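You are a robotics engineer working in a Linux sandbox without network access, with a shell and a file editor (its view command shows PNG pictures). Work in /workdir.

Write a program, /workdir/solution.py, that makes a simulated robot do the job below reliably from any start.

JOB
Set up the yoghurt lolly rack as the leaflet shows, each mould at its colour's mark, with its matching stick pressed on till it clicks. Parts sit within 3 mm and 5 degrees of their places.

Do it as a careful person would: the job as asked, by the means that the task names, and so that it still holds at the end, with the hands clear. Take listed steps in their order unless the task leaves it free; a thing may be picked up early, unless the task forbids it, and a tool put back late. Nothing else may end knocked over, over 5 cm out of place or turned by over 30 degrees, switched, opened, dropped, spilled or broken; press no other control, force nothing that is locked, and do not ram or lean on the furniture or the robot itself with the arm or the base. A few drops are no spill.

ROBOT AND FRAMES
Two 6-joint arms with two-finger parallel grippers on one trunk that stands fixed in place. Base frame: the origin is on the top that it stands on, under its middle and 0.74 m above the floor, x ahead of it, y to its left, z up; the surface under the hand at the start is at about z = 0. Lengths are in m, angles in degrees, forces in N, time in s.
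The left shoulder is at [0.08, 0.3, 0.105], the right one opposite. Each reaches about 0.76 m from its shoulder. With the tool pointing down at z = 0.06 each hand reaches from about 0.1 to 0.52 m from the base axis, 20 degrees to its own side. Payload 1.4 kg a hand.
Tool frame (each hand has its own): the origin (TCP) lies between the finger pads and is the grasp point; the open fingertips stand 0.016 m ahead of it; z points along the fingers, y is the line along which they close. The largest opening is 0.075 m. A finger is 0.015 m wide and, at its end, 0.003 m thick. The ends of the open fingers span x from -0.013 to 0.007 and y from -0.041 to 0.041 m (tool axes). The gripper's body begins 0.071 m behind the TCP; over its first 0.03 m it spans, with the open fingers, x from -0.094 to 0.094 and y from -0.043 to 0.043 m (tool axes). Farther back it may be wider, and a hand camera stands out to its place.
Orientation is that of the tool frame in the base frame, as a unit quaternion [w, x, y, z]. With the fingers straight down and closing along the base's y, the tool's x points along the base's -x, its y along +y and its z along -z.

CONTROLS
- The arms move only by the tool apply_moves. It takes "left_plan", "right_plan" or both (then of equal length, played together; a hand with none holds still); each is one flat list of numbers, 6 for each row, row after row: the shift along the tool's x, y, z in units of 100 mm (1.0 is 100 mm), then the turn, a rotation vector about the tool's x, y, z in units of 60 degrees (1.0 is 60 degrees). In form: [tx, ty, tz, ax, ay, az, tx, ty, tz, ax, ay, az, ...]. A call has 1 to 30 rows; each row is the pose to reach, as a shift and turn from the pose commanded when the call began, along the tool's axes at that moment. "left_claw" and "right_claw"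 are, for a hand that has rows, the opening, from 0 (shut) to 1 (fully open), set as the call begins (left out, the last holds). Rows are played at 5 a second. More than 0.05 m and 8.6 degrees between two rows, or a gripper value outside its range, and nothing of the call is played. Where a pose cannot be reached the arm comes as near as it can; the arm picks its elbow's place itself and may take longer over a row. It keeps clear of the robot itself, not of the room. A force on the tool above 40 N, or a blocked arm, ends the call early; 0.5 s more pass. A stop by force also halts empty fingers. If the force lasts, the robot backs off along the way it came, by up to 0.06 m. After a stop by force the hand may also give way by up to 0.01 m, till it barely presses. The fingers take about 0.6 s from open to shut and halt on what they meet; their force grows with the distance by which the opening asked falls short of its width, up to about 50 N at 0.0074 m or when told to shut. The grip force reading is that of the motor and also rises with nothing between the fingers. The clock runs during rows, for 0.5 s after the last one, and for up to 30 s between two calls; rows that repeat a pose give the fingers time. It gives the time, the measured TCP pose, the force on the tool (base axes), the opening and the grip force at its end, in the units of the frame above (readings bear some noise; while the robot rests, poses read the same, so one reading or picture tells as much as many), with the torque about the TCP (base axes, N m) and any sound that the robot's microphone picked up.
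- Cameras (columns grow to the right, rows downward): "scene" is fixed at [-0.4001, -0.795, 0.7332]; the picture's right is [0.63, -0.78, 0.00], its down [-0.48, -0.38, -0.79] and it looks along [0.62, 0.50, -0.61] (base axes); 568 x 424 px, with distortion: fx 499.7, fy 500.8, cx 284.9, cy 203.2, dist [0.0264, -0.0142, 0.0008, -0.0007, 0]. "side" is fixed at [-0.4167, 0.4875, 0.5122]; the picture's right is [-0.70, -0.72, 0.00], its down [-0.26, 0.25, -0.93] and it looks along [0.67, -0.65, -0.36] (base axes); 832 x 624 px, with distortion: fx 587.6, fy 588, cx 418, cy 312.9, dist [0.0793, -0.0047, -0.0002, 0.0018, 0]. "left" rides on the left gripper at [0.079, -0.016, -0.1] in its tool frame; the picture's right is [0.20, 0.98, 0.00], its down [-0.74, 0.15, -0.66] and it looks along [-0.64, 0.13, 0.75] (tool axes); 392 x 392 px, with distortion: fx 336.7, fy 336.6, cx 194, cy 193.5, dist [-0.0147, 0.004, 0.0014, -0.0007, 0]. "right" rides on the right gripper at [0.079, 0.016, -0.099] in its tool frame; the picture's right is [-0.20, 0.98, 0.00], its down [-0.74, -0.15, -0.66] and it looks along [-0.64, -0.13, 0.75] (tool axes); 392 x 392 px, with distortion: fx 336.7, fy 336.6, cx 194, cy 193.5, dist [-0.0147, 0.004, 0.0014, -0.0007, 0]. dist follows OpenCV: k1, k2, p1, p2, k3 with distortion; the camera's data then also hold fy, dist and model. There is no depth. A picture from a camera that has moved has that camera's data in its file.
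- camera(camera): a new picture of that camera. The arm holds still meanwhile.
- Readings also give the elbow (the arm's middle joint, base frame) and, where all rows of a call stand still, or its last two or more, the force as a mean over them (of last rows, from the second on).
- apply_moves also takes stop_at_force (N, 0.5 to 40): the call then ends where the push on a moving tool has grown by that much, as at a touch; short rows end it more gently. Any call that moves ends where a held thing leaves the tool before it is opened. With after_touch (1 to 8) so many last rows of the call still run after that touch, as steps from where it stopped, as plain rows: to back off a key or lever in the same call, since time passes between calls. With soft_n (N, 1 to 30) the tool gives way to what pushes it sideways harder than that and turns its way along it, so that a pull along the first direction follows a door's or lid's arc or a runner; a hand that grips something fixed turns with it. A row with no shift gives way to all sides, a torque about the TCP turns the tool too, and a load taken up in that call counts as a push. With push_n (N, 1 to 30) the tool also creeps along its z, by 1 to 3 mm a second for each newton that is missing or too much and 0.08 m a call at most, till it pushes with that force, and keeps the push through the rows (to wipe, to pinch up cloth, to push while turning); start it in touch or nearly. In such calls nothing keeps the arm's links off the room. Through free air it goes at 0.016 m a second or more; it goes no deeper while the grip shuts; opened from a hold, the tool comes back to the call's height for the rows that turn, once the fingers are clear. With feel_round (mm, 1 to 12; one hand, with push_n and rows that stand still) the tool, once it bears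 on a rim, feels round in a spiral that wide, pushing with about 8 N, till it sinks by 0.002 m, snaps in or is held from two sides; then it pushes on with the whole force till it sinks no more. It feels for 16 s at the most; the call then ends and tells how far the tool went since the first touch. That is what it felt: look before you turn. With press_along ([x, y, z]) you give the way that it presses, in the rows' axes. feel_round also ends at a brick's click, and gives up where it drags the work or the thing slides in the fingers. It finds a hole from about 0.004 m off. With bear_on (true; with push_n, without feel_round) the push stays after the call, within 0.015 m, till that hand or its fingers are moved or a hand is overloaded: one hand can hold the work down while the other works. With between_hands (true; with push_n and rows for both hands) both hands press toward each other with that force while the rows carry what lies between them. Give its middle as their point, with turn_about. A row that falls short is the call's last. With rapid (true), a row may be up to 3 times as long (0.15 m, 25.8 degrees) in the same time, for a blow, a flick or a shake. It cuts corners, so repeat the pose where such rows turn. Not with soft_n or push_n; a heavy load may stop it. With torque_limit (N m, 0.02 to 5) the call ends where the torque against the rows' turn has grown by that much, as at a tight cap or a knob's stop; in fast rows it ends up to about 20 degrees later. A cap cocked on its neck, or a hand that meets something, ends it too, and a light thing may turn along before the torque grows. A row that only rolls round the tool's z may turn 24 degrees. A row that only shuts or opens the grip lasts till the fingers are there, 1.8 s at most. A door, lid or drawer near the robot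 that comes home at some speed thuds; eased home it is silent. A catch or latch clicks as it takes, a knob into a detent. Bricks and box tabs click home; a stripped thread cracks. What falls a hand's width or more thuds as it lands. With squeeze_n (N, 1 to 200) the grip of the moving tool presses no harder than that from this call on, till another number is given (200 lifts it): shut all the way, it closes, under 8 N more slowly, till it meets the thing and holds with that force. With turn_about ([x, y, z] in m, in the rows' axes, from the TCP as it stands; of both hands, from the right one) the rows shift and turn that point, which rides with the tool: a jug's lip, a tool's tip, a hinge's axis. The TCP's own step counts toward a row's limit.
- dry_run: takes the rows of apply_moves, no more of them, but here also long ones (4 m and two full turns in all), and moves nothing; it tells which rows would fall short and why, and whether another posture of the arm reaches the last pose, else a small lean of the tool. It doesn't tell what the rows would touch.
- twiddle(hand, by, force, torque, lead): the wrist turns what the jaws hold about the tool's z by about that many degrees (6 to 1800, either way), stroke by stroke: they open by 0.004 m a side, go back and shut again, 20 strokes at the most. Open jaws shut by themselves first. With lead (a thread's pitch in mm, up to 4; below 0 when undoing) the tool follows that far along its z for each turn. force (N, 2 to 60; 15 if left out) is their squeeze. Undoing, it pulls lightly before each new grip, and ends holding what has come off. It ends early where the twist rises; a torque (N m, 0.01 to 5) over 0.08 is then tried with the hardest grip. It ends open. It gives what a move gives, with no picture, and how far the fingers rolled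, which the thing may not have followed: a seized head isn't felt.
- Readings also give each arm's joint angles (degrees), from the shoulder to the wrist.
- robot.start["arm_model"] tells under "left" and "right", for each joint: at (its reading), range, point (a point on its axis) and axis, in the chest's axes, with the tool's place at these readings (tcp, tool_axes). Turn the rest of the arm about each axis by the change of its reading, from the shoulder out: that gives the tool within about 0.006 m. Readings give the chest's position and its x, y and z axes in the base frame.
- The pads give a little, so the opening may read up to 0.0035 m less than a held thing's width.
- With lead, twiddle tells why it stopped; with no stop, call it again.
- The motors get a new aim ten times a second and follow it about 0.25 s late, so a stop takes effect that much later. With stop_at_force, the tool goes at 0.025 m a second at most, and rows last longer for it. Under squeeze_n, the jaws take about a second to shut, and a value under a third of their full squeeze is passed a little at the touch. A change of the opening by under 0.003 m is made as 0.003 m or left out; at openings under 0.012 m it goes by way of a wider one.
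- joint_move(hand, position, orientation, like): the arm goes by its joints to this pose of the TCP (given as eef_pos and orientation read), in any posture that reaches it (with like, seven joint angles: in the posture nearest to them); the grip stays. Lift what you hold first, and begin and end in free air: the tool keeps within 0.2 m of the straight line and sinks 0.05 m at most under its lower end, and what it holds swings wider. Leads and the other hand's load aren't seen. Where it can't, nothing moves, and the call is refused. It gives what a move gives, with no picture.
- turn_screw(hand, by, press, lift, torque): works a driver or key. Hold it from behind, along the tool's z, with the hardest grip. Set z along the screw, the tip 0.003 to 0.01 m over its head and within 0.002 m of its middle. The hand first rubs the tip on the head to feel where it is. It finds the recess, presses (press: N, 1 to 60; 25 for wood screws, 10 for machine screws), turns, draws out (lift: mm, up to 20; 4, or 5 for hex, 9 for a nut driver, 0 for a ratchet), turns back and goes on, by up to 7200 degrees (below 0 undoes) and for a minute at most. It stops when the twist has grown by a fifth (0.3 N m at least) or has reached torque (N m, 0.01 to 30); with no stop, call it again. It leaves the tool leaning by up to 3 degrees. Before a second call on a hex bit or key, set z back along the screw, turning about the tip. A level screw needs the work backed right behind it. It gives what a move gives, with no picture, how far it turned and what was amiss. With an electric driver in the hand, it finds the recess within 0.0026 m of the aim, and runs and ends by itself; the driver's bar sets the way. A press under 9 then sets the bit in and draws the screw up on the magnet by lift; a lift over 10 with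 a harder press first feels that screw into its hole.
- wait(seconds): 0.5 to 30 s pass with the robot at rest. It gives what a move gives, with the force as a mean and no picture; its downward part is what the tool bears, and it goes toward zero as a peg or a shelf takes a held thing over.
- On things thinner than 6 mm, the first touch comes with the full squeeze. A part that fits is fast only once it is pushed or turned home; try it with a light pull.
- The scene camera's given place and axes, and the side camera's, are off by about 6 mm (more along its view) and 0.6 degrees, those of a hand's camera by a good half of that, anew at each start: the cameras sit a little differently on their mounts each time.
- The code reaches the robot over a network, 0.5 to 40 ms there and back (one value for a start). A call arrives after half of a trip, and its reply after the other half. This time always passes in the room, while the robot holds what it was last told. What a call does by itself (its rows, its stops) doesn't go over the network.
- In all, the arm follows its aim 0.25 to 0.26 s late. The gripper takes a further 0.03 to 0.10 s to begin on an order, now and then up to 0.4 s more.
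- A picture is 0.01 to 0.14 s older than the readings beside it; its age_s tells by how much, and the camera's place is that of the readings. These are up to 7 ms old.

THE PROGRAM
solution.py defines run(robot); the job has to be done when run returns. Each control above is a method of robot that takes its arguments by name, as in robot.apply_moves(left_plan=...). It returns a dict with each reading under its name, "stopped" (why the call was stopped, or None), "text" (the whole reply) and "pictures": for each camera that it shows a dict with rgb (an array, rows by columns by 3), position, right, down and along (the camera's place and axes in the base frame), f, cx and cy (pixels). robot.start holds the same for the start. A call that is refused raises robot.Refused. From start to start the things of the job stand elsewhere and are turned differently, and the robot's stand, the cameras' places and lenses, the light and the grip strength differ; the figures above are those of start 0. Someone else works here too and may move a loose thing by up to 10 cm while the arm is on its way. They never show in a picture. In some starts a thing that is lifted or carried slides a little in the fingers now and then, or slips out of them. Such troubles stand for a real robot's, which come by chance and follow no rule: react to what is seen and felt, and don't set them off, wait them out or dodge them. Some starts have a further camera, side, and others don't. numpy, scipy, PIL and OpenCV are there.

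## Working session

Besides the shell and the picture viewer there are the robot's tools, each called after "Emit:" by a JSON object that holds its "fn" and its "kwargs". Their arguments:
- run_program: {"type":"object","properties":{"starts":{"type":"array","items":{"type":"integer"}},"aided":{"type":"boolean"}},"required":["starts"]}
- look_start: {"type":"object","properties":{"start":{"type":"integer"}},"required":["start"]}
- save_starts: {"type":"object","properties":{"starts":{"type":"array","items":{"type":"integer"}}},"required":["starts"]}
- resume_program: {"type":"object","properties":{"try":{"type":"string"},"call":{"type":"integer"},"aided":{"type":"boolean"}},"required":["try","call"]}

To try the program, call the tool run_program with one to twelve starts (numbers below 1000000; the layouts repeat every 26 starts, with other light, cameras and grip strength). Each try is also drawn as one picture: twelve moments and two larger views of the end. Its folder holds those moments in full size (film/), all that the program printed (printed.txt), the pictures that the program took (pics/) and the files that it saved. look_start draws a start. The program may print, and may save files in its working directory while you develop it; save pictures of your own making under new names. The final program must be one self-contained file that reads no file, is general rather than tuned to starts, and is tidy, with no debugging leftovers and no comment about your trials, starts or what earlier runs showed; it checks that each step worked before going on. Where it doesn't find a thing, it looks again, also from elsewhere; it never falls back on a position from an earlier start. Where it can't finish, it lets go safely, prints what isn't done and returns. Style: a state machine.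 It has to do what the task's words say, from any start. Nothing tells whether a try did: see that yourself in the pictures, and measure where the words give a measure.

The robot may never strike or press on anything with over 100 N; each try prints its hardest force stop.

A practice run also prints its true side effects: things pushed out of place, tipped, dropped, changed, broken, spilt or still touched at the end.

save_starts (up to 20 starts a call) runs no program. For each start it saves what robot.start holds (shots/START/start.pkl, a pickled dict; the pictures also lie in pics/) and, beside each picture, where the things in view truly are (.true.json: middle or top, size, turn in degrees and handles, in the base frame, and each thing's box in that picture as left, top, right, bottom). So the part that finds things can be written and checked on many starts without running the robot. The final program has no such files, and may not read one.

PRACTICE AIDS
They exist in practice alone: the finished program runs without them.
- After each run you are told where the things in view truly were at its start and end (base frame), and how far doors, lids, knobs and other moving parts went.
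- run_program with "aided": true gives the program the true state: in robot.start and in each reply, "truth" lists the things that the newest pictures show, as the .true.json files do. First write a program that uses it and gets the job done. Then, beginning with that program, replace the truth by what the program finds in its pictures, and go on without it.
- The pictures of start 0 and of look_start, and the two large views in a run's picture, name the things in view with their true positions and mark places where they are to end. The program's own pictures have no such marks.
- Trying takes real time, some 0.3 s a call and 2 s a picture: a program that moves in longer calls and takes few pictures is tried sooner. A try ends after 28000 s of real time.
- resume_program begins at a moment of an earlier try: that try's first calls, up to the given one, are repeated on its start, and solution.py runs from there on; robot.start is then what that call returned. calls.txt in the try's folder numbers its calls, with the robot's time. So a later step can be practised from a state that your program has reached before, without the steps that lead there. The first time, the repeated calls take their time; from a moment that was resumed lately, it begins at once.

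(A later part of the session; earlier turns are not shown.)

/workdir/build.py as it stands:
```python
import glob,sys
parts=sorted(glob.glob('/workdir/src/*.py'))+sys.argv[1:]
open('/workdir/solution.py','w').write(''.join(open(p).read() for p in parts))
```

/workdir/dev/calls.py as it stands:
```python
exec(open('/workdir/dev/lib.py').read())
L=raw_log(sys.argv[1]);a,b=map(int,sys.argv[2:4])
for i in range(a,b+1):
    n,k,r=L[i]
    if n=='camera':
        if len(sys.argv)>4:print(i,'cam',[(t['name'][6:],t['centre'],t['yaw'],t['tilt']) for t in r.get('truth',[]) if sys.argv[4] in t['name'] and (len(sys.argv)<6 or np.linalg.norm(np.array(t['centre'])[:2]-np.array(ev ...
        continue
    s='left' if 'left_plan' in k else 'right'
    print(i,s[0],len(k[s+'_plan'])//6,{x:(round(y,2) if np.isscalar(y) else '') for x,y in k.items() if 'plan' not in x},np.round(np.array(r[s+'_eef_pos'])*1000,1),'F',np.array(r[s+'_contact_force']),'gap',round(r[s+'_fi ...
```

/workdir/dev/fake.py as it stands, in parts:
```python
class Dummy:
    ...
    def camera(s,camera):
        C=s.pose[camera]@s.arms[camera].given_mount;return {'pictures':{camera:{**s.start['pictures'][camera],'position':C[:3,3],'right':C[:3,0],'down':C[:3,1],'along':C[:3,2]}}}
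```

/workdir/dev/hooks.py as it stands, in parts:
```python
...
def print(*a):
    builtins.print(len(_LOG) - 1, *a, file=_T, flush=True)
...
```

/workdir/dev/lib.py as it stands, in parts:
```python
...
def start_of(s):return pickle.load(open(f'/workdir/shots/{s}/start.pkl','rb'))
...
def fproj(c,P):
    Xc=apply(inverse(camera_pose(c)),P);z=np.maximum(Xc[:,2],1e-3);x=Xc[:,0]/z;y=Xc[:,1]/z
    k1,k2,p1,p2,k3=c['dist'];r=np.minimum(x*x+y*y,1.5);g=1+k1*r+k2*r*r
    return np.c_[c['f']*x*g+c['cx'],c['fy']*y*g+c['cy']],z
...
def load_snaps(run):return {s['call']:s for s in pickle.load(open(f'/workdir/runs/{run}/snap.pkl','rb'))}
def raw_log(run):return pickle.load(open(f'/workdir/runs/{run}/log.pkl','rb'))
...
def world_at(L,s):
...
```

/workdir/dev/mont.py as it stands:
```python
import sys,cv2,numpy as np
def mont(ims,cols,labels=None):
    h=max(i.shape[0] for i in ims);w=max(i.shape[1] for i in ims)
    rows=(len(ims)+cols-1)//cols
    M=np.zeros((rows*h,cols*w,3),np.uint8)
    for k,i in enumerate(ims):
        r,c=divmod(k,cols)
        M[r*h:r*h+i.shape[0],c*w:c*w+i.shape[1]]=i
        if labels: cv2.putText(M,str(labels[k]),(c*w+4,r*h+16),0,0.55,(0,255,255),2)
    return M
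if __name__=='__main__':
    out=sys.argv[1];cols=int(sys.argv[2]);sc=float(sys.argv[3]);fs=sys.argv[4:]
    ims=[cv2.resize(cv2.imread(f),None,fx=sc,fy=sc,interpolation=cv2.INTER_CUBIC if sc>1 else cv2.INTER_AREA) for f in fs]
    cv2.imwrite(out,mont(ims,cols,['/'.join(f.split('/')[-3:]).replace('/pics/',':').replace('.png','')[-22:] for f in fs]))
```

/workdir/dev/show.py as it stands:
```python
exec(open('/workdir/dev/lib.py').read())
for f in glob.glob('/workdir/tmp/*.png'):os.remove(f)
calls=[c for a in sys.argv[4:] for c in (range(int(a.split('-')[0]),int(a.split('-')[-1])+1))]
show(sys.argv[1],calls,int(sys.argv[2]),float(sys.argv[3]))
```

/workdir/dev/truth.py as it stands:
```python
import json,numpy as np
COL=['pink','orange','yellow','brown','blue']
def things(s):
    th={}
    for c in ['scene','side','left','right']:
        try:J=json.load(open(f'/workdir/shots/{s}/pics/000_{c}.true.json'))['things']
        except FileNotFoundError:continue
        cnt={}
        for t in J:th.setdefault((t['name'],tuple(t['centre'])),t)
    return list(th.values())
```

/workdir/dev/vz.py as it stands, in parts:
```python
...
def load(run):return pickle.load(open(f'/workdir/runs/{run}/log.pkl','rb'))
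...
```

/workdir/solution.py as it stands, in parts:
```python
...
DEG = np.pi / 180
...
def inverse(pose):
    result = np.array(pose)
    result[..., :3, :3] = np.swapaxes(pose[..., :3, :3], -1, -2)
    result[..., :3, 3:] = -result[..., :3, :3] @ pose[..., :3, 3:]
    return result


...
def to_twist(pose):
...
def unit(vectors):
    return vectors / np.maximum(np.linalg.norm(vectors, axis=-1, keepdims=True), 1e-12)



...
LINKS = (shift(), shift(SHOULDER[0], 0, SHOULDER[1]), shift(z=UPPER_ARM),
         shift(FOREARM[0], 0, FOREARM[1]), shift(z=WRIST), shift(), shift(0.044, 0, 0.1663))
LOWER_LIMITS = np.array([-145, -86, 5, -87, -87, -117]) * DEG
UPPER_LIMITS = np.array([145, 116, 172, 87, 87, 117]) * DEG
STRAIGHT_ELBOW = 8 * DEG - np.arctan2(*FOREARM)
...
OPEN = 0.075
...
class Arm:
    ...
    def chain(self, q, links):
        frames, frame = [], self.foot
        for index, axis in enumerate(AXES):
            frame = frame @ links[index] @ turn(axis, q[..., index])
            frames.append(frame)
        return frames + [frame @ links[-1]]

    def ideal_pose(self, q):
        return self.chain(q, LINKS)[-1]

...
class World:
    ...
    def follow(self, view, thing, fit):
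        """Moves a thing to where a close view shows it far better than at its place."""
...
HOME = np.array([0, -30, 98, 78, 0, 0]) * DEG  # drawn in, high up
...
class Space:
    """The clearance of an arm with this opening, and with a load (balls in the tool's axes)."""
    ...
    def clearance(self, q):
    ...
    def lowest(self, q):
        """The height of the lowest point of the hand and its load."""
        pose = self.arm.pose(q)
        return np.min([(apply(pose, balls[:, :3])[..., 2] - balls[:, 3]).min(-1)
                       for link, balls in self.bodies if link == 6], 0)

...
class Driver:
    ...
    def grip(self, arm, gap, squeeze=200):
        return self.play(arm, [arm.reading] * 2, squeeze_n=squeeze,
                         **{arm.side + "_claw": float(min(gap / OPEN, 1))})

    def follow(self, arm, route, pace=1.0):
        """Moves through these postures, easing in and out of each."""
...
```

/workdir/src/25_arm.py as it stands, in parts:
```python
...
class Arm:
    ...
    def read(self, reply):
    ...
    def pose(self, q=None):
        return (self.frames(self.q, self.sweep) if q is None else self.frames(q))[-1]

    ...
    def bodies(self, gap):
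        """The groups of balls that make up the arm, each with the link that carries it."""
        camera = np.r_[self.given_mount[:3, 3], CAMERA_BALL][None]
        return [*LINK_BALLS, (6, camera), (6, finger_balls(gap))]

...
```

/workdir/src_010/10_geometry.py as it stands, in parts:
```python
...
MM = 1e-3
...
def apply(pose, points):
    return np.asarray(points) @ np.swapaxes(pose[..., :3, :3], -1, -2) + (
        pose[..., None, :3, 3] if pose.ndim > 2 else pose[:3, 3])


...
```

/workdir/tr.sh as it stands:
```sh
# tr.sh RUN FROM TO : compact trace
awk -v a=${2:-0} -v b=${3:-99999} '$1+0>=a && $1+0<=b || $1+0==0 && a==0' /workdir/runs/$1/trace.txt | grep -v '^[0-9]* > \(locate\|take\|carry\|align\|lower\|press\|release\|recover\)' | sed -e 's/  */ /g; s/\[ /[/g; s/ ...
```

```bash
cd /workdir && python dev/calls.py 014_start2 556 598 lolly '(0.288,-0.307)' | cut -c1-170
```

```text
556 r 30 {} [ 275.7 -373.2  214.9] F [ 0.1 -0.4 -0.6] gap 20.5  
557 r 12 {} [ 283.  -305.9  239.8] F [-0.6  0.8  0.6] gap 20.5  
558 cam [('mould', [0.287, -0.307, 0.049], -89.0, 0), ('stick', [0.286, -0.306, 0.193], 92.0, 1)]
559 r 4 {} [ 283.1 -305.7  189.2] F [ 1.  -0.7  0.7] gap 20.5  
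560 cam [('mould', [0.287, -0.307, 0.049], -89.0, 0), ('stick', [0.287, -0.307, 0.143], 92.0, 1)]
561 r 2 {} [ 283.1 -306.2  189.3] F [ 0.3  0.2 -0.8] gap 20.5  
562 r 2 {} [ 283.3 -305.5  191.5] F [-1.2  0.1  0.1] gap 20.5  
563 r 2 {} [ 283.4 -305.8  190.1] F [-0.2 -0.2  0.1] gap 20.5  
564 r 2 {} [ 282.7 -305.5  191. ] F [-0.1  0.5  0. ] gap 20.5  
565 r 5 {'stop_at_force': 10} [ 281.  -305.7  159.4] F [ 0.5 -0.2 -0.8] gap 20.5  
566 cam [('mould', [0.287, -0.307, 0.049], -89.0, 0), ('stick', [0.285, -0.306, 0.113], 92.0, 1)]
567 r 2 {} [ 283.4 -306.1  159.5] F [-0.9  0.4  0.1] gap 20.5  
568 r 2 {} [ 283.4 -306.1  159.4] F [-0.9 -1.1 -0.2] gap 20.5  
569 r 2 {} [ 283.7 -307.1  159.6] F [-0.6  0.3 -0.6] gap 20.5  
570 r 2 {} [ 284.4 -306.4  159.2] F [0.1 0.9 0.7] gap 20.7  
571 r 3 {} [ 287.3 -305.4  154.6] F [-0.6  0.2  3.1] gap 20.7  
572 r 3 {} [ 287.9 -306.6  152.1] F [-1.2  1.5  4.7] gap 20.5  
573 r 3 {} [ 290.6 -305.5  150.1] F [-2.4  0.5  7. ] gap 20.5  
574 r 3 {} [ 290.5 -306.   148. ] F [0.4 0.3 6.1] gap 20.5  
575 r 3 {} [ 285.1 -307.   143.6] F [1.2 1.2 4.5] gap 20.5  
576 r 2 {} [ 284.2 -307.7  141.5] F [1.2 0.2 6.9] gap 20.5  
577 r 2 {} [ 284.1 -307.8  141.4] F [1.1 0.9 7.5] gap 20.5  
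578 r 2 {} [ 284.  -307.8  141.3] F [0.2 0.9 6.6] gap 20.5  
579 r 2 {} [ 283.9 -307.8  141.3] F [0.4 1.  6.6] gap 20.5  
580 r 2 {} [ 283.7 -307.2  140.8] F [0.6 0.7 7.3] gap 20.5  
581 r 2 {} [ 283.5 -307.   140.7] F [ 1.1 -0.8  6.7] gap 20.5  
582 r 2 {} [ 283.5 -307.   140.6] F [1.3 0.9 6.9] gap 20.5  
583 r 2 {} [ 283.4 -307.1  140.5] F [0.8 1.  6.9] gap 20.5  
584 r 2 {} [ 283.3 -307.1  140.5] F [ 0.9 -0.3  7. ] gap 20.5  
585 r 2 {} [ 283.3 -307.1  140.5] F [1.  0.2 8. ] gap 20.5  
586 r 2 {} [ 283.3 -307.1  140.4] F [0.  0.2 7.2] gap 20.5  
587 r 2 {} [ 283.2 -307.1  140.4] F [ 0.6 -0.4  7.3] gap 20.5  
588 r 2 {} [ 283.2 -307.1  140.4] F [1.2 0.7 5.8] gap 20.5  
589 r 2 {} [ 283.2 -307.1  140.5] F [0.9 0.8 6.6] gap 20.5  
590 r 2 {} [ 283.2 -307.1  140.5] F [0.4 0.7 6.9] gap 20.5  
591 r 5 {} [ 277.5 -316.2  193.2] F [0.  1.8 0.6] gap 20.5  
592 r 2 {'squeeze_n': 200, 'right_claw': 0.37} [ 279.4 -316.6  195.7] F [-0.8  0.5  0.9] gap 27.6  
593 r 5 {} [ 258.9 -318.5  215.3] F [ 0.6  0.5 -0.7] gap 27.6  
594 cam [('mould', [0.287, -0.308, 0.053], -89.0, 11), ('stick', [0.286, -0.307, 0.101], 94.0, 6)]
595 cam [('mould', [0.287, -0.308, 0.053], -89.0, 11), ('stick', [0.286, -0.307, 0.101], 94.0, 6)]
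596 r 16 {} [ 266.3 -269.7  284.7] F [ 0.8 -0.3  0.4] gap 27.6  
597 cam [('mould', [0.287, -0.308, 0.053], -89.0, 11), ('stick', [0.286, -0.307, 0.101], 94.0, 6)]
598 r 2 {'squeeze_n': 200, 'right_claw': 0.47} [ 265.7 -268.7  283.8] F [ 0.1 -0.3 -0.7] gap 35.4  
```

```bash
cd /workdir && python - <<'EOF'
exec(open('/workdir/dev/lib.py').read())
L=raw_log('014_start2')
for i in (570,573,574,575,576,580,590):
    t=L[i][2]['text'].splitlines();print(i,[l for l in t if not l.startswith(('left_','right_','chest','time'))],L[i][2]['right_joint angles'])
print(L[580][2].keys())
import collections,re
C=collections.Counter()
for run in ('014_start1','014_start2'):
  for i,(n,k,r) in enumerate(raw_log(run)):
    if n=='apply_moves':
        for l in r['text'].splitlines():
            if not l.startswith(('left_','right_','chest','time')) and 'allow a turn' not in l:C[re.sub(r'-?[\d.]+','#',l)[:230]]+=1
for k,v in C.most_common():print(v,k)
EOF
sh tr.sh 014_start2 570 591 | cut -c1-130 | head -12; sh tr.sh 014_start2 390 423 | cut -c1-130; python dev/calls.py 014_start2 393 400 | cut -c1-150
```

```text
570 ["right joints allow a turn about the tool's z of: [130.0, -120.0]"] [-5.5, -45.2, 0.0, 134.6, 43.1, 84.0, -3.3]
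573 ["right joints allow a turn about the tool's z of: [130.0, -120.0]"] [-5.0, -46.5, 0.0, 138.4, 38.3, 84.0, -3.1]
574 ["right joints allow a turn about the tool's z of: [140.0, -130.0]"] [-4.9, -46.1, 0.0, 138.5, 38.4, 84.5, -2.9]
575 ["right joints allow a turn about the tool's z of: [140.0, -130.0]"] [-5.2, -46.7, 0.0, 139.0, 39.4, 84.5, -3.2]
576 ["right hand out of reach, approached as far as the arm can: row 1 (row 1: the arm would meet the robot's body; short by 0.003 m and 0.0 degrees)", "right joints allow a turn about the tool's z of: [140.0, -130.0]"] [-6.0, -46.7, 0.0, 139.3, 39.4, 83.6, -3.9]
580 ["right hand out of reach, approached as far as the arm can: row 1 (row 1: the arm would meet the robot's body; short by 0.004 m and 0.0 degrees)", "right joints allow a turn about the tool's z of: [140.0, -130.0]"] [-5.7, -46.7, 0.0, 139.4, 39.5, 83.9, -3.8]
590 ["right hand out of reach, approached as far as the arm can: row 1 (row 1: the arm would meet the robot's body; short by 0.004 m and 0.0 degrees)", "right joints allow a turn about the tool's z of: [140.0, -130.0]"] [-5.5, -46.8, 0.0, 139.4, 39.7, 84.1, -3.7]
dict_keys(['stopped', 'text', 'time_s', 'left_eef_pos', 'left_orientation', 'left_contact_force', 'left_ft_torque', 'left_finger_gap', 'left_grasp_force', 'left_joint angles', 'left_elbow', 'right_eef_pos', 'right_orientation', 'right_contact_force', 'right_ft_torque', 'right_finger_gap', 'right_grasp_force', 'right_joint angles', 'right_elbow', 'right hand out of reach, approached as far as the arm can', "right joints allow a turn about the tool's z of", 'chest position', 'chest axes', 'truth', 'pictures'])
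174 stops so far: #, the hardest at # N
19 right hand out of reach, approached as far as the arm can: row # (row #: the arm would meet the robot's body; short by # m and # degrees)
9 heard: snap
8 stopped in row # (right hand): the force on the tool changed by as much as was asked; the commanded pose now lies on the row's line, as far along as the tool got
3 stopped in row # (right hand): the force on the tool passed its limit at # N (the readings are from after the stop); the commanded pose is now the measured one
1 stopped in row # (left hand): the held thing left the tool; the commanded pose is now the measured one
570 press [-0.2 0.2 0 -22.3 0 -19.5] above 29.6 [0.1 0.9 0.7] [0 0 0 0 0 0.] False
571 press [0.2 -1.3 0.1 -20.8 0.7 -14.2] above 24.9 [-0.6 0.2 3.1] [-0.7 0.3 -0.1 1.2 -0.6 -0.6] False
572 press [-0.2 -1.6 0.2 -19.3 -0.2 -12.] above 22.4 [-1.2 1.5 4.7] [-0.2 0.5 0.1 2.3 0 -0.7] False
573 press [-0.2 -2.2 -0.2 -19.6 0.5 -8.7] above 20.4 [-2.4 0.5 7.] [-0.4 0.7 0 4.4 0.4 -0.7] False
574 press [0.1 -1.7 0 -18 0 -7.3] above 18.3 [0.4 0.3 6.1] [-0.7 0.4 0.1 6.3 0.2 -1.] False
575 press [0.1 -0.6 -0.1 -11.1 -0.5 -8.3] above 13.9 [1.2 1.2 4.5] [-0.6 0.6 0.1 6.8 0.1 -0.9] False
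576 press [-0.2 -0.3 -0.2 -9 -1.2 -7.6] above 11.7 [1.2 0.2 6.9] [0 0.6 0.5 6.6 0.8 -0.3] False
577 press [-0.2 -0.3 -0.2 -8.8 -1.3 -7.6] above 11.6 [1.1 0.9 7.5] [0.8 0.6 1.2 6.2 1.5 0.4] False
578 press [0 -0.3 -0.2 -8.7 -1.3 -7.6] above 11.5 [0.2 0.9 6.6] [1.3 0.6 1.9 5.7 2 0.9] False
579 press [0 -0.2 -0.2 -8.6 -1.3 -7.7] above 11.5 [0.4 1 6.6] [1.8 0.5 2.7 5.2 2.4 1.4] False
580 press [-0.1 -0.3 -0.4 -8.1 -0.7 -7.5] above 11.0 [0.6 0.7 7.3] [2.2 0.6 3.3 4.7 2.8 2.] False
581 press [-0.1 -0.2 -0.4 -7.9 -0.4 -7.5] above 10.9 [1.1 -0.8 6.7] [2.4 0.7 4 4.1 3.2 2.5] False
390 yellowS rests [-1 6.9 -0.2 -3.1 0.4 4.7] True False
390 plan 1.3 right [0 7 35.] [0 -0.7 -0.7] 21 skew 0 [0.29 -0.3 0.09]
390 > reach brownS r
393 found orangeS [0.062 -0.475 0.017] up 0.00
398 take: the hand met something on its way to the brownS
401 plan 1.9 right [0 7 35.] [0 -0.7 -0.7] 21 skew 0 [0.29 -0.3 0.09]
401 > reach brownS r 615.1
409 take: the hand met something on its way to the brownS
412 plan 2.2 right [0 7 35.] [0 -0.7 -0.7] 21 skew 0 [0.29 -0.3 0.09]
412 > reach brownS r 626.7
420 take: the hand met something on its way to the brownS
423 plan 1.9 right [0 5 31.] [0 -0.9 -0.5] 21 skew 0 [0.28 -0.18 0.09]
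423 > reach orangeS r 638.0
394 r 4 {} [  32.2 -597.2   50.9] F [-0.5  0.   0. ] gap 35.2  
396 r 3 {} [  40.6 -595.3   40. ] F [-3.6 -0.6  5.5] gap 35.2  
397 r 2 {} [  41.9 -596.6   40.4] F [-2.4  1.1  3.6] gap 35.2  
398 r 3 {'stop_at_force': 10} [  44.3 -597.1   40.4] F [0.8 0.8 0.3] gap 35.2 stopped in row 2  
399 r 2 {'squeeze_n': 200, 'right_claw': 0.47} [  44.3 -597.1   40.4] F [0.8 0.5 0.8] gap 35.2  
400 r 5 {} [  21.7 -599.7   59.6] F [-0.6 -0.5  0.3] gap 35.2  
```

```bash
cd /workdir && cat dev/col2.py; python dev/show.py 014_start2 3 1.1 393 395 405 406 548 550; python dev/calls.py 014_start2 401 420 stick '(0.092,-0.59)' | cut -c1-150; python dev/calls.py 014_start2 542 555 stick '(0.092,-0.59)' | cut -c1-150
```

```text
exec(open('/workdir/dev/lib.py').read())
for f in glob.glob('/workdir/tmp/*.png'):os.remove(f)
P={c:[] for c in COLOURS+('wood','table')}
for run,last in (('010_start1',210),('010_start2',170),('010_start5',325),('009_start4',176),('010_start4',72)):
    L=raw_log(run);S=load_snaps(run)
    for c in sorted(S):
        if not 20<c<last:continue
        s=S[c];w,v=world_at(L,s);im=cv2.GaussianBlur(v.image,(0,0),.5);im/=table_colour(im)
        good={f['name']:f for f in s['fits'] if f['good'] and f['count']>50}
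        sh={t:shadow(v,v.pose@good[t.name]['pose'] if t.name in good else t.pose,[corners_of(b) for b in BOXES[t.kind][:(1 if t.kind=='leaflet' else 9)]] if not t.colour else PIECES[t.kind]) for t in w.things if t.place or t.holder}
        for t in sh:
            if t.name in good and (t.colour or t.kind=='block'):
                m=cv2.erode(sh[t],np.ones((5,5),np.uint8))>0
                for o in sh:
                    if o is not t and not t.holder and o.kind in('mould','stick','plate') and (o.holder or t.kind=='block' or o.kind=='plate' or np.linalg.norm(o.pose[:3,3]-v.pose[:3,3])<np.linalg.norm(t.pose[:3,3]-v.pose[:3,3])):m&=cv2.dilate(sh[o],np.ones((7,7),np.uint8))==0
                px=im[m&~v.covered];P[t.colour or 'wood'].append(px[::max(1,len(px)//300)])
        m=(cv2.dilate(np.max(list(sh.values()),0),np.ones((21,21),np.uint8))==0)&~v.covered;P['table'].append(im[m][::300])
P={k:np.vstack(x) for k,x in P.items()};pickle.dump(P,open('/tmp/cols.pkl','wb'))
ims=[]
for k,px in P.items():
    r,g=(px[:,:2]-px[:,1:]).T;hue=np.arctan2(g,r)/DEG;sat=np.hypot(r,g)/(px.max(1)+.1)
    H=np.histogram2d(sat,hue,(70,120),((0,1),(-180,180)))[0];im=cv2.applyColorMap(cv2.resize((255*np.log1p(H)/np.log1p(H.max())).astype(np.uint8),(480,210),interpolation=0),cv2.COLORMAP_HOT)
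    if k in HUES:
        lo,hi,le=HUES[k];cv2.rectangle(im,(int((lo+180)*4/3),int(le*210)),(int((hi+180)*4/3),209),(0,255,0),1)
    for h in range(-150,180,30):cv2.putText(im,str(h),(int((h+180)*4/3)-8,205),0,.3,(255,255,255),1)
    ims.append(im)
cv2.imwrite('/workdir/tmp/a.png',mont(ims,3,list(P)))
401 r 6 {} [  21.  -599.3  147. ] F [-0.9 -1.4  0. ] gap 35.2  
402 r 2 {'squeeze_n': 200, 'right_claw': 0.47} [  21.  -599.3  147. ] F [ 0.3 -0.7  0.1] gap 35.2  
403 r 4 {} [  30.6 -597.2  123.3] F [ 0.4  1.5 -0.4] gap 35.2  
404 cam [('stick', [0.092, -0.59, 0.018], -88.0, 90)]
405 r 4 {} [  31.  -596.4   52. ] F [0.  0.  0.3] gap 35.2  
406 cam [('stick', [0.092, -0.59, 0.018], -88.0, 90)]
407 r 4 {} [  40.4 -595.9   40. ] F [-4.7  0.6  5.3] gap 35.0  
408 r 2 {} [  41.9 -596.4   40.2] F [-3.4  1.1  5.3] gap 35.0  
409 r 3 {'stop_at_force': 10} [  43.  -597.1   40.5] F [2.  1.3 1.1] gap 35.2 stopped in row 2  
410 r 2 {'squeeze_n': 200, 'right_claw': 0.47} [  42.5 -597.1   41.9] F [0.1 1.9 2. ] gap 35.0  
411 r 5 {} [  21.1 -598.1   59.1] F [1.1 0.5 0.6] gap 35.2  
412 r 6 {} [  19.5 -597.2  148. ] F [-0.5 -1.2 -0.8] gap 35.2  
413 r 2 {'squeeze_n': 200, 'right_claw': 0.47} [  19.5 -597.2  148. ] F [-1.  -0.8  0.4] gap 35.2  
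414 r 4 {} [  31.3 -598.2  122.7] F [-0.3  0.2  0.3] gap 35.2  
415 cam [('stick', [0.092, -0.59, 0.018], -88.0, 90)]
416 r 4 {} [  31.  -596.2   51.2] F [-0.1  0.5  1.3] gap 35.2  
417 cam [('stick', [0.092, -0.59, 0.018], -88.0, 90)]
418 r 3 {} [  40.8 -596.1   40.5] F [-3.1 -1.1  4.2] gap 35.2  
419 r 2 {} [  41.9 -597.1   40.3] F [-1.6  1.   3.8] gap 35.0  
420 r 3 {'stop_at_force': 10} [  42.4 -597.4   41. ] F [-0.8  0.1  1.1] gap 35.2 stopped in row 2  
542 cam [('stick', [0.092, -0.59, 0.018], -88.0, 90)]
543 r 2 {'squeeze_n': 200, 'right_claw': 0.47} [ 278.7 -369.7  210.8] F [-1.   0.3 -1.2] gap 35.0  
544 r 27 {} [  29.8 -598.3  123.2] F [0.4 0.6 0.4] gap 35.0  
545 cam [('stick', [0.092, -0.59, 0.018], -88.0, 90)]
546 r 4 {} [  29.1 -596.5   55.3] F [ 0.3  0.  -0.3] gap 35.0  
547 cam [('stick', [0.092, -0.59, 0.018], -88.0, 90)]
548 r 4 {} [  36.8 -595.9   40.7] F [-1.4 -0.3  0. ] gap 35.0  
549 r 2 {} [  38.3 -595.8   40.5] F [-1.2  0.  -0.7] gap 35.0  
550 r 2 {} [  37.8 -597.4   41.3] F [ 1.6  0.8 -0.9] gap 35.0  
551 r 3 {'stop_at_force': 10} [  48.7 -595.2   29.9] F [-0.3 -0.3 -0.5] gap 35.0  
552 r 2 {'squeeze_n': 200, 'right_claw': 0.0} [  48.8 -595.5   29.4] F [-0.1 -0.8 -0.4] gap 20.5  
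553 r 3 {} [  48.5 -595.7   41.3] F [ 0.3  0.5 -0.6] gap 20.5  
554 r 6 {} [  47.5 -594.9  132.4] F [-0.1  0.8 -0.4] gap 20.5  
555 cam [('stick', [0.091, -0.591, 0.12], -88.0, 90)]
```

View /workdir/tmp/a.png

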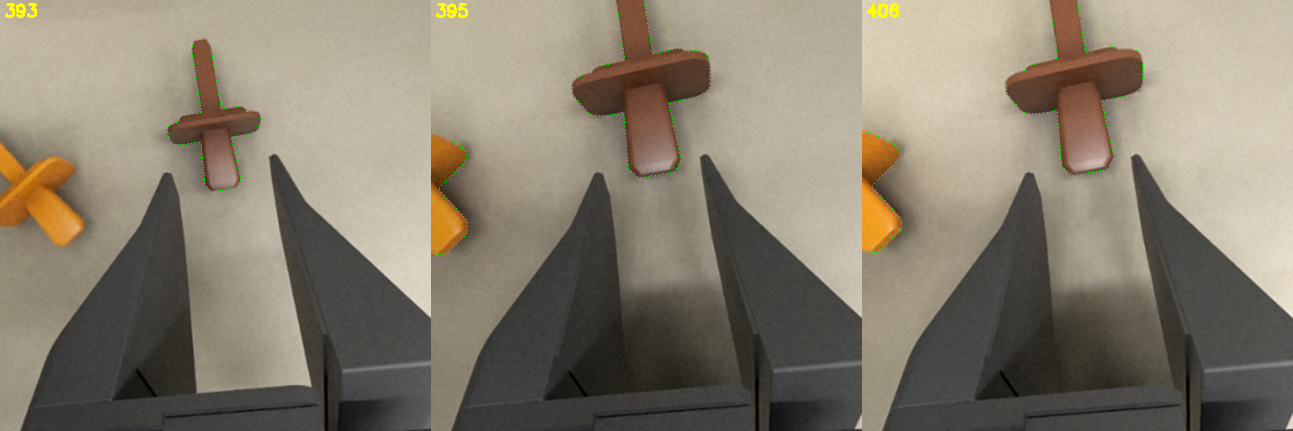

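```bash
cd /workdir && python - <<'EOF'
exec(open('/workdir/dev/lib.py').read())
L=raw_log('014_start2')
for i in (394,396,397,398,405,407,408,409,546,548,550,551):
    r=L[i][2];print(i,r['right_joint angles'],r['right_contact_force'],r['right_ft_torque'],r['right_elbow'])
print(L[0][2]['arm_model']['right']['range'])
import glob
Q=[]
for run in ('014_start1','014_start2'):
  for i,(n,k,r) in enumerate(raw_log(run)):
    if n=='apply_moves':
        if r['stopped'] and 'as much' not in r['stopped']:print(run,i,r['stopped'][:90])
        Q+=[r['left_joint angles'],r['right_joint angles']]
print(np.min(Q,0),np.max(Q,0))
EOF
ls runs/014_start2/film; ls -t dev | head -30
```

```text
394 [-121.0, 35.4, 0.0, 98.9, 77.3, 51.6, 48.6] [-0.5, 0.0, 0.0] [-0.07, 0.0, 0.0] [-0.0291, -0.448, 0.3199]
396 [-119.7, 35.5, 0.0, 101.2, 74.3, 51.5, 49.5] [-3.6, -0.6, 5.5] [-0.26, 0.81, -0.16] [-0.0259, -0.4511, 0.3201]
397 [-119.7, 35.5, 0.0, 101.6, 73.8, 50.6, 49.5] [-2.4, 1.1, 3.6] [-0.11, 0.5, -0.1] [-0.026, -0.4499, 0.3202]
398 [-119.4, 34.8, 0.0, 102.4, 72.6, 50.3, 49.9] [0.8, 0.8, 0.3] [0.04, -0.01, 0.01] [-0.024, -0.449, 0.3219]
405 [-121.2, 35.1, 0.0, 99.0, 77.4, 51.7, 48.2] [0.0, 0.0, 0.3] [-0.03, 0.0, 0.01] [-0.029, -0.4471, 0.321]
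407 [-119.8, 35.6, 0.0, 101.3, 74.0, 51.2, 49.2] [-4.7, 0.6, 5.3] [-0.23, 0.85, -0.23] [-0.026, -0.4507, 0.32]
408 [-119.7, 35.5, 0.0, 101.5, 73.8, 50.8, 49.1] [-3.4, 1.1, 5.3] [-0.16, 0.69, -0.22] [-0.026, -0.4507, 0.32]
409 [-119.6, 35.3, 0.0, 101.9, 73.3, 50.4, 49.4] [2.0, 1.3, 1.1] [-0.04, -0.01, 0.02] [-0.0252, -0.45, 0.3209]
546 [-120.3, 31.3, 0.0, 99.9, 75.1, 55.3, 51.3] [0.3, 0.0, -0.3] [0.01, -0.01, -0.01] [-0.019, -0.436, 0.331]
548 [-119.2, 31.8, 0.0, 102.6, 71.2, 55.1, 52.6] [-1.4, -0.3, 0.0] [0.05, -0.02, 0.04] [-0.0171, -0.4389, 0.33]
550 [-118.9, 31.7, 0.0, 102.5, 71.1, 55.0, 52.9] [1.6, 0.8, -0.9] [-0.01, 0.03, 0.01] [-0.0171, -0.4389, 0.33]
551 [-117.5, 31.7, 0.0, 105.7, 67.3, 54.1, 54.1] [-0.3, -0.3, -0.5] [0.04, 0.02, 0.0] [-0.013, -0.4408, 0.3299]
[[-148.0, 173.0], [-88.0, 118.0], [0.0, 0.0], [2.0, 175.0], [-88.0, 88.0], [2.0, 178.0], [-118.0, 118.0]]
014_start1 283 stopped in row 7 (left hand): the held thing left the tool; the commanded pose is now the 
014_start2 876 stopped in row 2 (right hand): the force on the tool passed its limit at 41 N (the reading
014_start2 898 stopped in row 2 (right hand): the force on the tool passed its limit at 40 N (the reading
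014_start2 920 stopped in row 2 (right hand): the force on the tool passed its limit at 42 N (the reading
[-124.5  -57.1    0.    16.   -50.4   19.8 -113.6] [125.7  56.1   0.  155.4  87.5 155.8 116. ]
00_0s.png
01_53s.png
02_107s.png
03_176s.png
04_245s.png
05_340s.png
06_520s.png
07_715s.png
08_880s.png
09_1032s.png
10_1269s.png
11_1431s.png
presses.py
lib.py
x_dry.py
slots.py
feas.py
skew.py
blk.py
top.py
lay.py
col2.py
stiff2.py
x_stiff.py
stiff.py
jq.py
held.py
calls.py
snap.py
hooks.py
ed.py
t16.py
prof.py
t15.py
resnap.py
show.py
t14.py
dry.py
rerun.py
feas3.py
topmap.py
feas2.py
```

```bash
cd /workdir && python - <<'EOF'
exec(open('/workdir/dev/lib.py').read())
L=raw_log('014_start2');S=load_snaps('014_start2')
for cam,calls in ((395,(394,396,397)),(406,(407,408)),(547,(548,551)),(430,(431,432,433))):
    if cam not in S:cam=max(k for k in S if k<=cam)
    w,v=world_at(L,S[cam]);a=w.arms[1]
    for i in calls:
        if L[i][0]!='apply_moves':continue
        a.read(L[i][2]);P=a.pose();b=np.vstack([b for l,b in a.bodies(a.gap) if l==6]);h=apply(P,b[:,:3])[:,2]-b[:,3];k=h.argmin()
        print(i,'tcp',P[:3,3]*1000,'z',P[:3,2].round(2),'x',P[:3,0].round(2),'lean %.0f'%np.degrees(np.arccos(-P[2,2])),'low %.1f'%(h[k]*1000),b[k]*1000,'corners',(apply(P,np.array([(-94,-43,-71),(-94,43,-71),(-94,43,-101)])*MM)*1000).round(0).tolist())
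EOF
cat dev/x_dry.py | head -40
```

```text
394 tcp [  33.016 -595.408   44.758] z [ 0.73  0.05 -0.68] x [0.68 0.01 0.74] lean 47 low 23.0 [-85.  41. -78.  11.] corners [[-85.0, -557.0, 25.0], [-81.0, -643.0, 23.0], [-103.0, -644.0, 43.0]]
396 tcp [  41.092 -593.519   33.901] z [ 0.73  0.06 -0.68] x [0.68 0.02 0.73] lean 47 low 12.7 [-85.  41. -78.  11.] corners [[-77.0, -556.0, 15.0], [-72.0, -642.0, 12.0], [-94.0, -644.0, 33.0]]
397 tcp [  42.447 -594.791   34.231] z [ 0.74  0.05 -0.67] x [0.67 0.02 0.74] lean 48 low 12.0 [-85.  41. -78.  11.] corners [[-75.0, -557.0, 13.0], [-71.0, -642.0, 12.0], [-93.0, -644.0, 32.0]]
407 tcp [  40.935 -594.062   33.821] z [ 0.73  0.05 -0.68] x [0.68 0.02 0.73] lean 47 low 12.7 [-85.  41. -78.  11.] corners [[-77.0, -557.0, 14.0], [-73.0, -643.0, 12.0], [-95.0, -644.0, 33.0]]
408 tcp [  42.45  -594.551   34.003] z [ 0.74  0.05 -0.68] x [0.68 0.03 0.74] lean 47 low 12.5 [-85.  41. -78.  11.] corners [[-76.0, -557.0, 13.0], [-71.0, -643.0, 12.0], [-93.0, -645.0, 32.0]]
548 tcp [  37.248 -594.062   35.078] z [ 0.66  0.04 -0.75] x [0.75 0.03 0.66] lean 42 low 18.3 [-6.  19.1 14.5  1.7] corners [[-82.0, -557.0, 26.0], [-78.0, -643.0, 25.0], [-98.0, -645.0, 48.0]]
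551 tcp [  49.099 -593.396   24.336] z [ 0.66  0.04 -0.75] x [0.75 0.04 0.67] lean 42 low 7.7 [-6.  19.1 14.5  1.7] corners [[-71.0, -557.0, 15.0], [-66.0, -643.0, 14.0], [-86.0, -644.0, 37.0]]
431 tcp [  31.49  -499.231   36.073] z [ 0.4   0.31 -0.86] x [0.69 0.52 0.5 ] lean 30 low 18.7 [-6.  19.2 14.5  1.7] corners [[-87.0, -537.0, 50.0], [-35.0, -605.0, 50.0], [-47.0, -614.0, 76.0]]
432 tcp [  36.654 -494.791   24.378] z [ 0.39  0.31 -0.86] x [0.68 0.53 0.5 ] lean 30 low 7.0 [-6.  19.2 14.5  1.7] corners [[-82.0, -533.0, 39.0], [-29.0, -601.0, 38.0], [-41.0, -610.0, 64.0]]
433 tcp [  36.753 -494.476   24.579] z [ 0.39  0.31 -0.86] x [0.69 0.53 0.5 ] lean 30 low 7.3 [-6.   11.95 14.5   1.7 ] corners [[-82.0, -532.0, 39.0], [-29.0, -600.0, 39.0], [-41.0, -609.0, 64.0]]


def run(robot):
    import pickle
    world = World(robot.start); arm = world.arms[1]; out = []
    def rows(poses):
        return [float(n) for p in poses for r in [to_twist(inverse(arm.reading) @ p)] for n in np.r_[r[3:] * 10, r[:3] / (60 * DEG)]]
    for z in (0.02, 0.08, 0.115):
        for roll in (0, 45, 90):
            for lean in (-24, -12, 0, 12):
                base = lambda r: arm.foot @ shift(r, 0, z) @ turn(Y, np.pi - lean * DEG) @ turn(Z, roll * DEG)
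                radii = np.r_[0.3, 0.25, np.arange(0.2, 0.055, -0.01)]
                poses = [base(r) for r in radii]
                try: r = robot.dry_run(right_plan=rows(poses))
                except robot.Refused as e: r = {'text': 'REFUSED ' + str(e)}
                out.append((z, roll, lean, radii, poses, {k: v for k, v in r.items() if k != 'pictures'}))
    pickle.dump(out, open('dry.pkl', 'wb'))
```

View /workdir/runs/014_start1/film/09_775s.png

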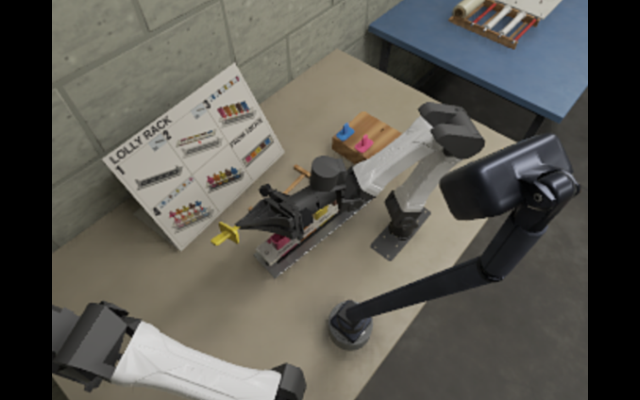

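```bash
cd /workdir && cp -r src src_014 && cat > dev/x_body.py <<'EOF'


def run(robot):
    import pickle
    world = World(robot.start); d = Driver(robot, world); left, right = world.arms; out = []; shots = []
    for arm in world.arms: d.follow(arm, [arm.q, HOME])
    cam = robot.start['pictures']['side']; C = np.array(cam['position'])
    rng = np.random.default_rng(0)
    q = rng.uniform(LOWER_LIMITS, UPPER_LIMITS, (400000, 6)); q[:, 0] = rng.uniform(-.5, 1.2, len(q)); q[:, 1] = rng.uniform(-1, .3, len(q))
    P = left.ideal_pose(q); mid = apply(P, np.array([(-.04, 0, -.07)]))[:, 0]; ray = unit(mid - C)
    ok = (ray @ cam['along'] > .9) & (P[:, 2, 3] > .25) & (mid[:, 2] > .3) & (np.linalg.norm(mid[:, :2], axis=1) > .27) & (mid[:, 0] < .25) & (P[:, 0, 3] < .3)
    q, P, mid, ray = q[ok], P[ok], mid[ok], ray[ok]
    ok = Space(world, left, OPEN, alone=True); ok.fenced = False; ok = ok.clearance(q) > .025
    q, P, mid, ray = q[ok], P[ok], mid[ok], ray[ok]
    for axis in ((0, 1, 0), (0, 0, -1)):
        score = np.abs((P[:, :3, :3] @ axis * ray).sum(1)) if axis[1] else (P[:, :3, :3] @ axis * ray).sum(1)
        k = (score - .1 * np.linalg.norm(mid - C, axis=1)).argmax(); print(axis, score[k], q[k] / DEG)
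        d.follow(left, [left.q, np.r_[q[k][0], HOME[1:]], q[k]])
        for gap in (75, 55, 35, 15, 0):
            d.grip(left, gap * MM); shots.append((left.q, left.gap, robot.camera(camera='side')['pictures']['side']))
        d.follow(left, [left.q, np.r_[left.q[0], HOME[1:]]])
    pickle.dump(shots, open('shots.pkl', 'wb'))
    d.follow(left, [left.q, np.r_[1.2, HOME[1:]]]); d.grip(right, .02)
    arm = right
    def rows(poses):
        return [float(n) for p in poses for r in [to_twist(inverse(arm.reading) @ p)] for n in np.r_[r[3:] * 10, r[:3] / (60 * DEG)]]
    q = rng.uniform(LOWER_LIMITS, UPPER_LIMITS, (400000, 6)); q[:, 0] = rng.uniform(-2.2, 2.2, len(q))
    P = arm.ideal_pose(q); F = arm.chain(q, LINKS); sp = Space(world, arm, .02, alone=True); sp.fenced = False
    ok = (P[:, 2, 3] > .02) & (P[:, 2, 3] < .2) & (P[:, 2, 2] < -.3) & ((inverse(F[0]) @ F[4])[:, X, 3] > .04) & (q[:, 2] > STRAIGHT_ELBOW)
    q = q[ok][:30000]; c = sp.clearance(q); q = q[(c < .01) & (sp.lowest(q) > 0)][:450]
    for goal in q:
        line = arm.q + (1 - np.linspace(1, 0, 31)[1:, None] ** 1.7) * (goal - arm.q)
        try: r = robot.dry_run(right_plan=rows(arm.ideal_pose(line)))['text']
        except robot.Refused as e: r = 'REFUSED ' + str(e)
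        out.append((line, r))
    pickle.dump(out, open('dry.pkl', 'wb'))
EOF
python build.py dev/x_body.py && python -m pyflakes solution.py
```

```text
python3.13: No module named pyflakes
```

Emit:
{"fn": "run_program", "kwargs": {"starts": [0], "aided": true}}

```text
start 0: the program ran to its end; ended at 48 s after 478 calls; force stops 0; side effects: none; picture: runs/015_start0/film.png
truly, at the start (base frame, m): rack base middle [0.29, -0.263, 0.033], turned -89.0 degrees; slotted plate middle [0.41, -0.217, 0.018], turned -90.0 degrees; lolly mould middle [0.257, 0.053, 0.043], turned -67.0 degrees; lolly mould middle [0.301, 0.147, 0.043], turned -140.0 degrees; lolly mould middle [0.183, -0.044, 0.043], turned -51.0 degrees; lolly mould middle [0.437, 0.005, 0.043], turned 173.0 degrees; lolly mould middle [0.43, 0.11, 0.043], turned -94.0 degrees; lolly stick middle [0.344, -0.507, 0.055], turned -88.0 degrees; lolly stick middle [0.075, -0.49, 0.018], turned 147.0 degrees; lolly stick middle [0.187, -0.693, 0.018], turned 67.0 degrees; lolly stick middle [0.177, -0.436, 0.018], turned -171.0 degrees; lolly stick middle [0.414, -0.505, 0.055], turned -88.0 degrees; plate rest middle [0.41, -0.217, 0.007], turned -90.0 degrees; leaflet middle [0.569, -0.316, 0.133], turned -91.0 degrees; stick block middle [0.346, -0.552, 0.028], turned -88.0 degrees
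truly, at the end (base frame, m): rack base middle [0.29, -0.263, 0.033], turned -89.0 degrees; slotted plate middle [0.41, -0.217, 0.018], turned -90.0 degrees; lolly mould middle [0.257, 0.053, 0.043], turned -67.0 degrees; lolly mould middle [0.183, -0.044, 0.043], turned -51.0 degrees; lolly mould middle [0.437, 0.005, 0.043], turned 173.0 degrees; lolly mould middle [0.43, 0.11, 0.043], turned -94.0 degrees; lolly stick middle [0.344, -0.507, 0.055], turned -88.0 degrees; lolly stick middle [0.075, -0.49, 0.018], turned 147.0 degrees; lolly stick middle [0.187, -0.693, 0.018], turned 67.0 degrees; lolly stick middle [0.177, -0.436, 0.018], turned -171.0 degrees; lolly stick middle [0.414, -0.505, 0.055], turned -88.0 degrees; plate rest middle [0.41, -0.217, 0.007], turned -90.0 degrees; stick block middle [0.346, -0.552, 0.028], turned -88.0 degrees; leaflet middle [0.569, -0.316, 0.133], turned -91.0 degrees
(0, 1, 0) 0.9767973517590292 [ -10.49193502  -56.79175503  156.48175763  -84.5441616    28.27089938
 -102.88861293]
(0, 0, -1) -0.08821988861038738 [-18.8319636  -56.65602053 152.08979152 -85.80028885  19.52500793
 -10.74095481]
```

```bash
cd /workdir && rm -f tmp/*.png; python - <<'EOF'
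exec(open('/workdir/dev/lib.py').read())
S=pickle.load(open('runs/015_start0/shots.pkl','rb'));w=World(start_of(0));a=w.arms[0];ims=[]
for q,gap,c in S[:5]+S[5::2]:
    P=a.ideal_pose(q);uv,z=fproj(c,apply(P,np.array([(-.02,0,-.06)])));u,v=uv[0].astype(int);k=2
    im=cv2.resize(np.clip(c['rgb'][...,::-1].astype(float)*2.0,0,255).astype(np.uint8),None,fx=k,fy=k,interpolation=cv2.INTER_CUBIC)
    b=np.vstack([b for l,b in a.bodies(gap) if l==6]);uv,z=fproj(c,apply(P,b[:,:3]))
    if gap>.07:
      for p,zz,r in zip(uv,z,b[:,3]):cv2.circle(im,tuple((p*k).astype(int).tolist()),int(r/zz*c['f']*k),(0,255,0),1)
    im=np.pad(im,((200,200),(200,200),(0,0)));ims.append(im[v*k:v*k+400,u*k:u*k+400])
cv2.imwrite('tmp/a.png',mont(ims,4,[round(g*1000) for _,g,_ in S[:5]+S[5::2]]))
D=pickle.load(open('runs/015_start0/dry.pkl','rb'))
for l,t in D[:6]:print(t[:400].replace('\n',' | '))
EOF
```

```text
right hand would fall short: row 17, 18, 19, 20, 21, 22, 23, 24, 25, 26, 27, 28, 29, 30 (row 17: the arm would meet the robot's body; short by 0.005 m and 1.0 degrees; no clear posture reaches the last pose from here; it does with the tool turned by [-28.0, 1.0, -12.0] degrees about the base axes)
every row is in reach
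right hand would fall short: row 18, 19, 20, 21, 22, 23, 24, 25, 26, 27, 28, 29, 30 (row 18: the arm would meet the robot's body; short by 0.006 m and 2.0 degrees; no clear posture reaches the last pose from here)
right hand would fall short: row 15, 16, 17, 18, 19, 20, 21, 22, 23, 24, 25, 26, 27, 28, 29, 30 (row 15: the arm would meet the robot's body; short by 0.008 m and 3.0 degrees; no clear posture reaches the last pose from here; it does with the tool turned by [-9.0, 24.0, -15.0] degrees about the base axes)
every row is in reach
right hand would fall short: row 16, 17, 18, 19, 20, 21, 22, 23, 24, 25, 26, 27, 28, 29, 30 (row 16: the arm would meet the robot's body; short by 0.004 m and 2.0 degrees; no clear posture reaches the last pose from here; it does with the tool turned by [-28.0, 8.0, -8.0] degrees about the base axes)
```

View /workdir/tmp/a.png

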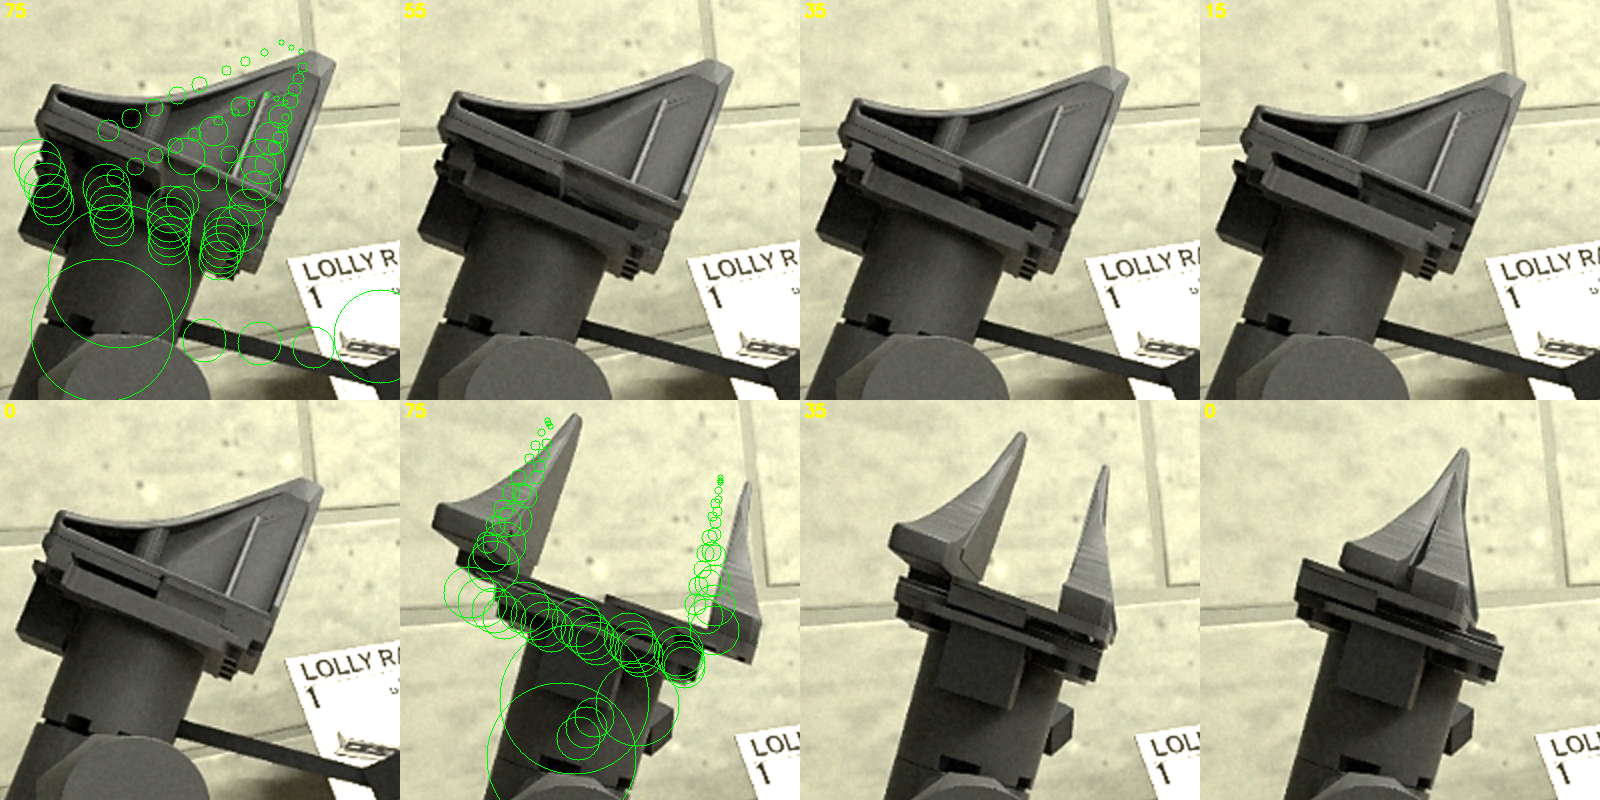

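```bash
cd /workdir && rm -f tmp/*.png; python - <<'EOF'
exec(open('/workdir/dev/lib.py').read())
S=pickle.load(open('runs/015_start0/shots.pkl','rb'));w=World(start_of(0));a=w.arms[0];ims=[]
def rect(n,plane,off):
    q,gap,c=S[n];P=a.ideal_pose(q);k=4
    u,v=np.meshgrid(np.arange(-120,60,1/k) if plane=='y' else np.arange(-90,90,1/k),np.arange(40,-140,-1/k))
    pts=(np.stack([u,0*u+off,v],-1) if plane=='y' else np.stack([0*u+off,u,v],-1)).reshape(-1,3)*MM
    uv,z=fproj(c,apply(P,pts));uv=uv.reshape(*u.shape,2).astype(np.float32)
    im=cv2.remap(np.clip(c['rgb'][...,::-1].astype(float)*2.2,0,255).astype(np.uint8),uv[...,0],uv[...,1],cv2.INTER_CUBIC)
    for i in range(0,180,20):
        cv2.line(im,(i*k,0),(i*k,719),(0,160,0),1);cv2.line(im,(0,i*k),(719,i*k),(0,160,0),1)
        cv2.putText(im,str(int(u[0,0])+i),(i*k,12),0,.4,(0,0,255));cv2.putText(im,str(40-i),(0,i*k),0,.4,(0,0,255))
    return im
for n in (4,5):q,gap,c=S[n];print(apply(inverse(a.ideal_pose(q)),np.array(c['position'])))
cv2.imwrite('tmp/a.png',np.hstack([rect(4,'y',0),rect(5,'x',-90)]))
EOF
```

```text
[ 0.001 -0.606 -0.196]
[-0.631 -0.071 -0.124]
```

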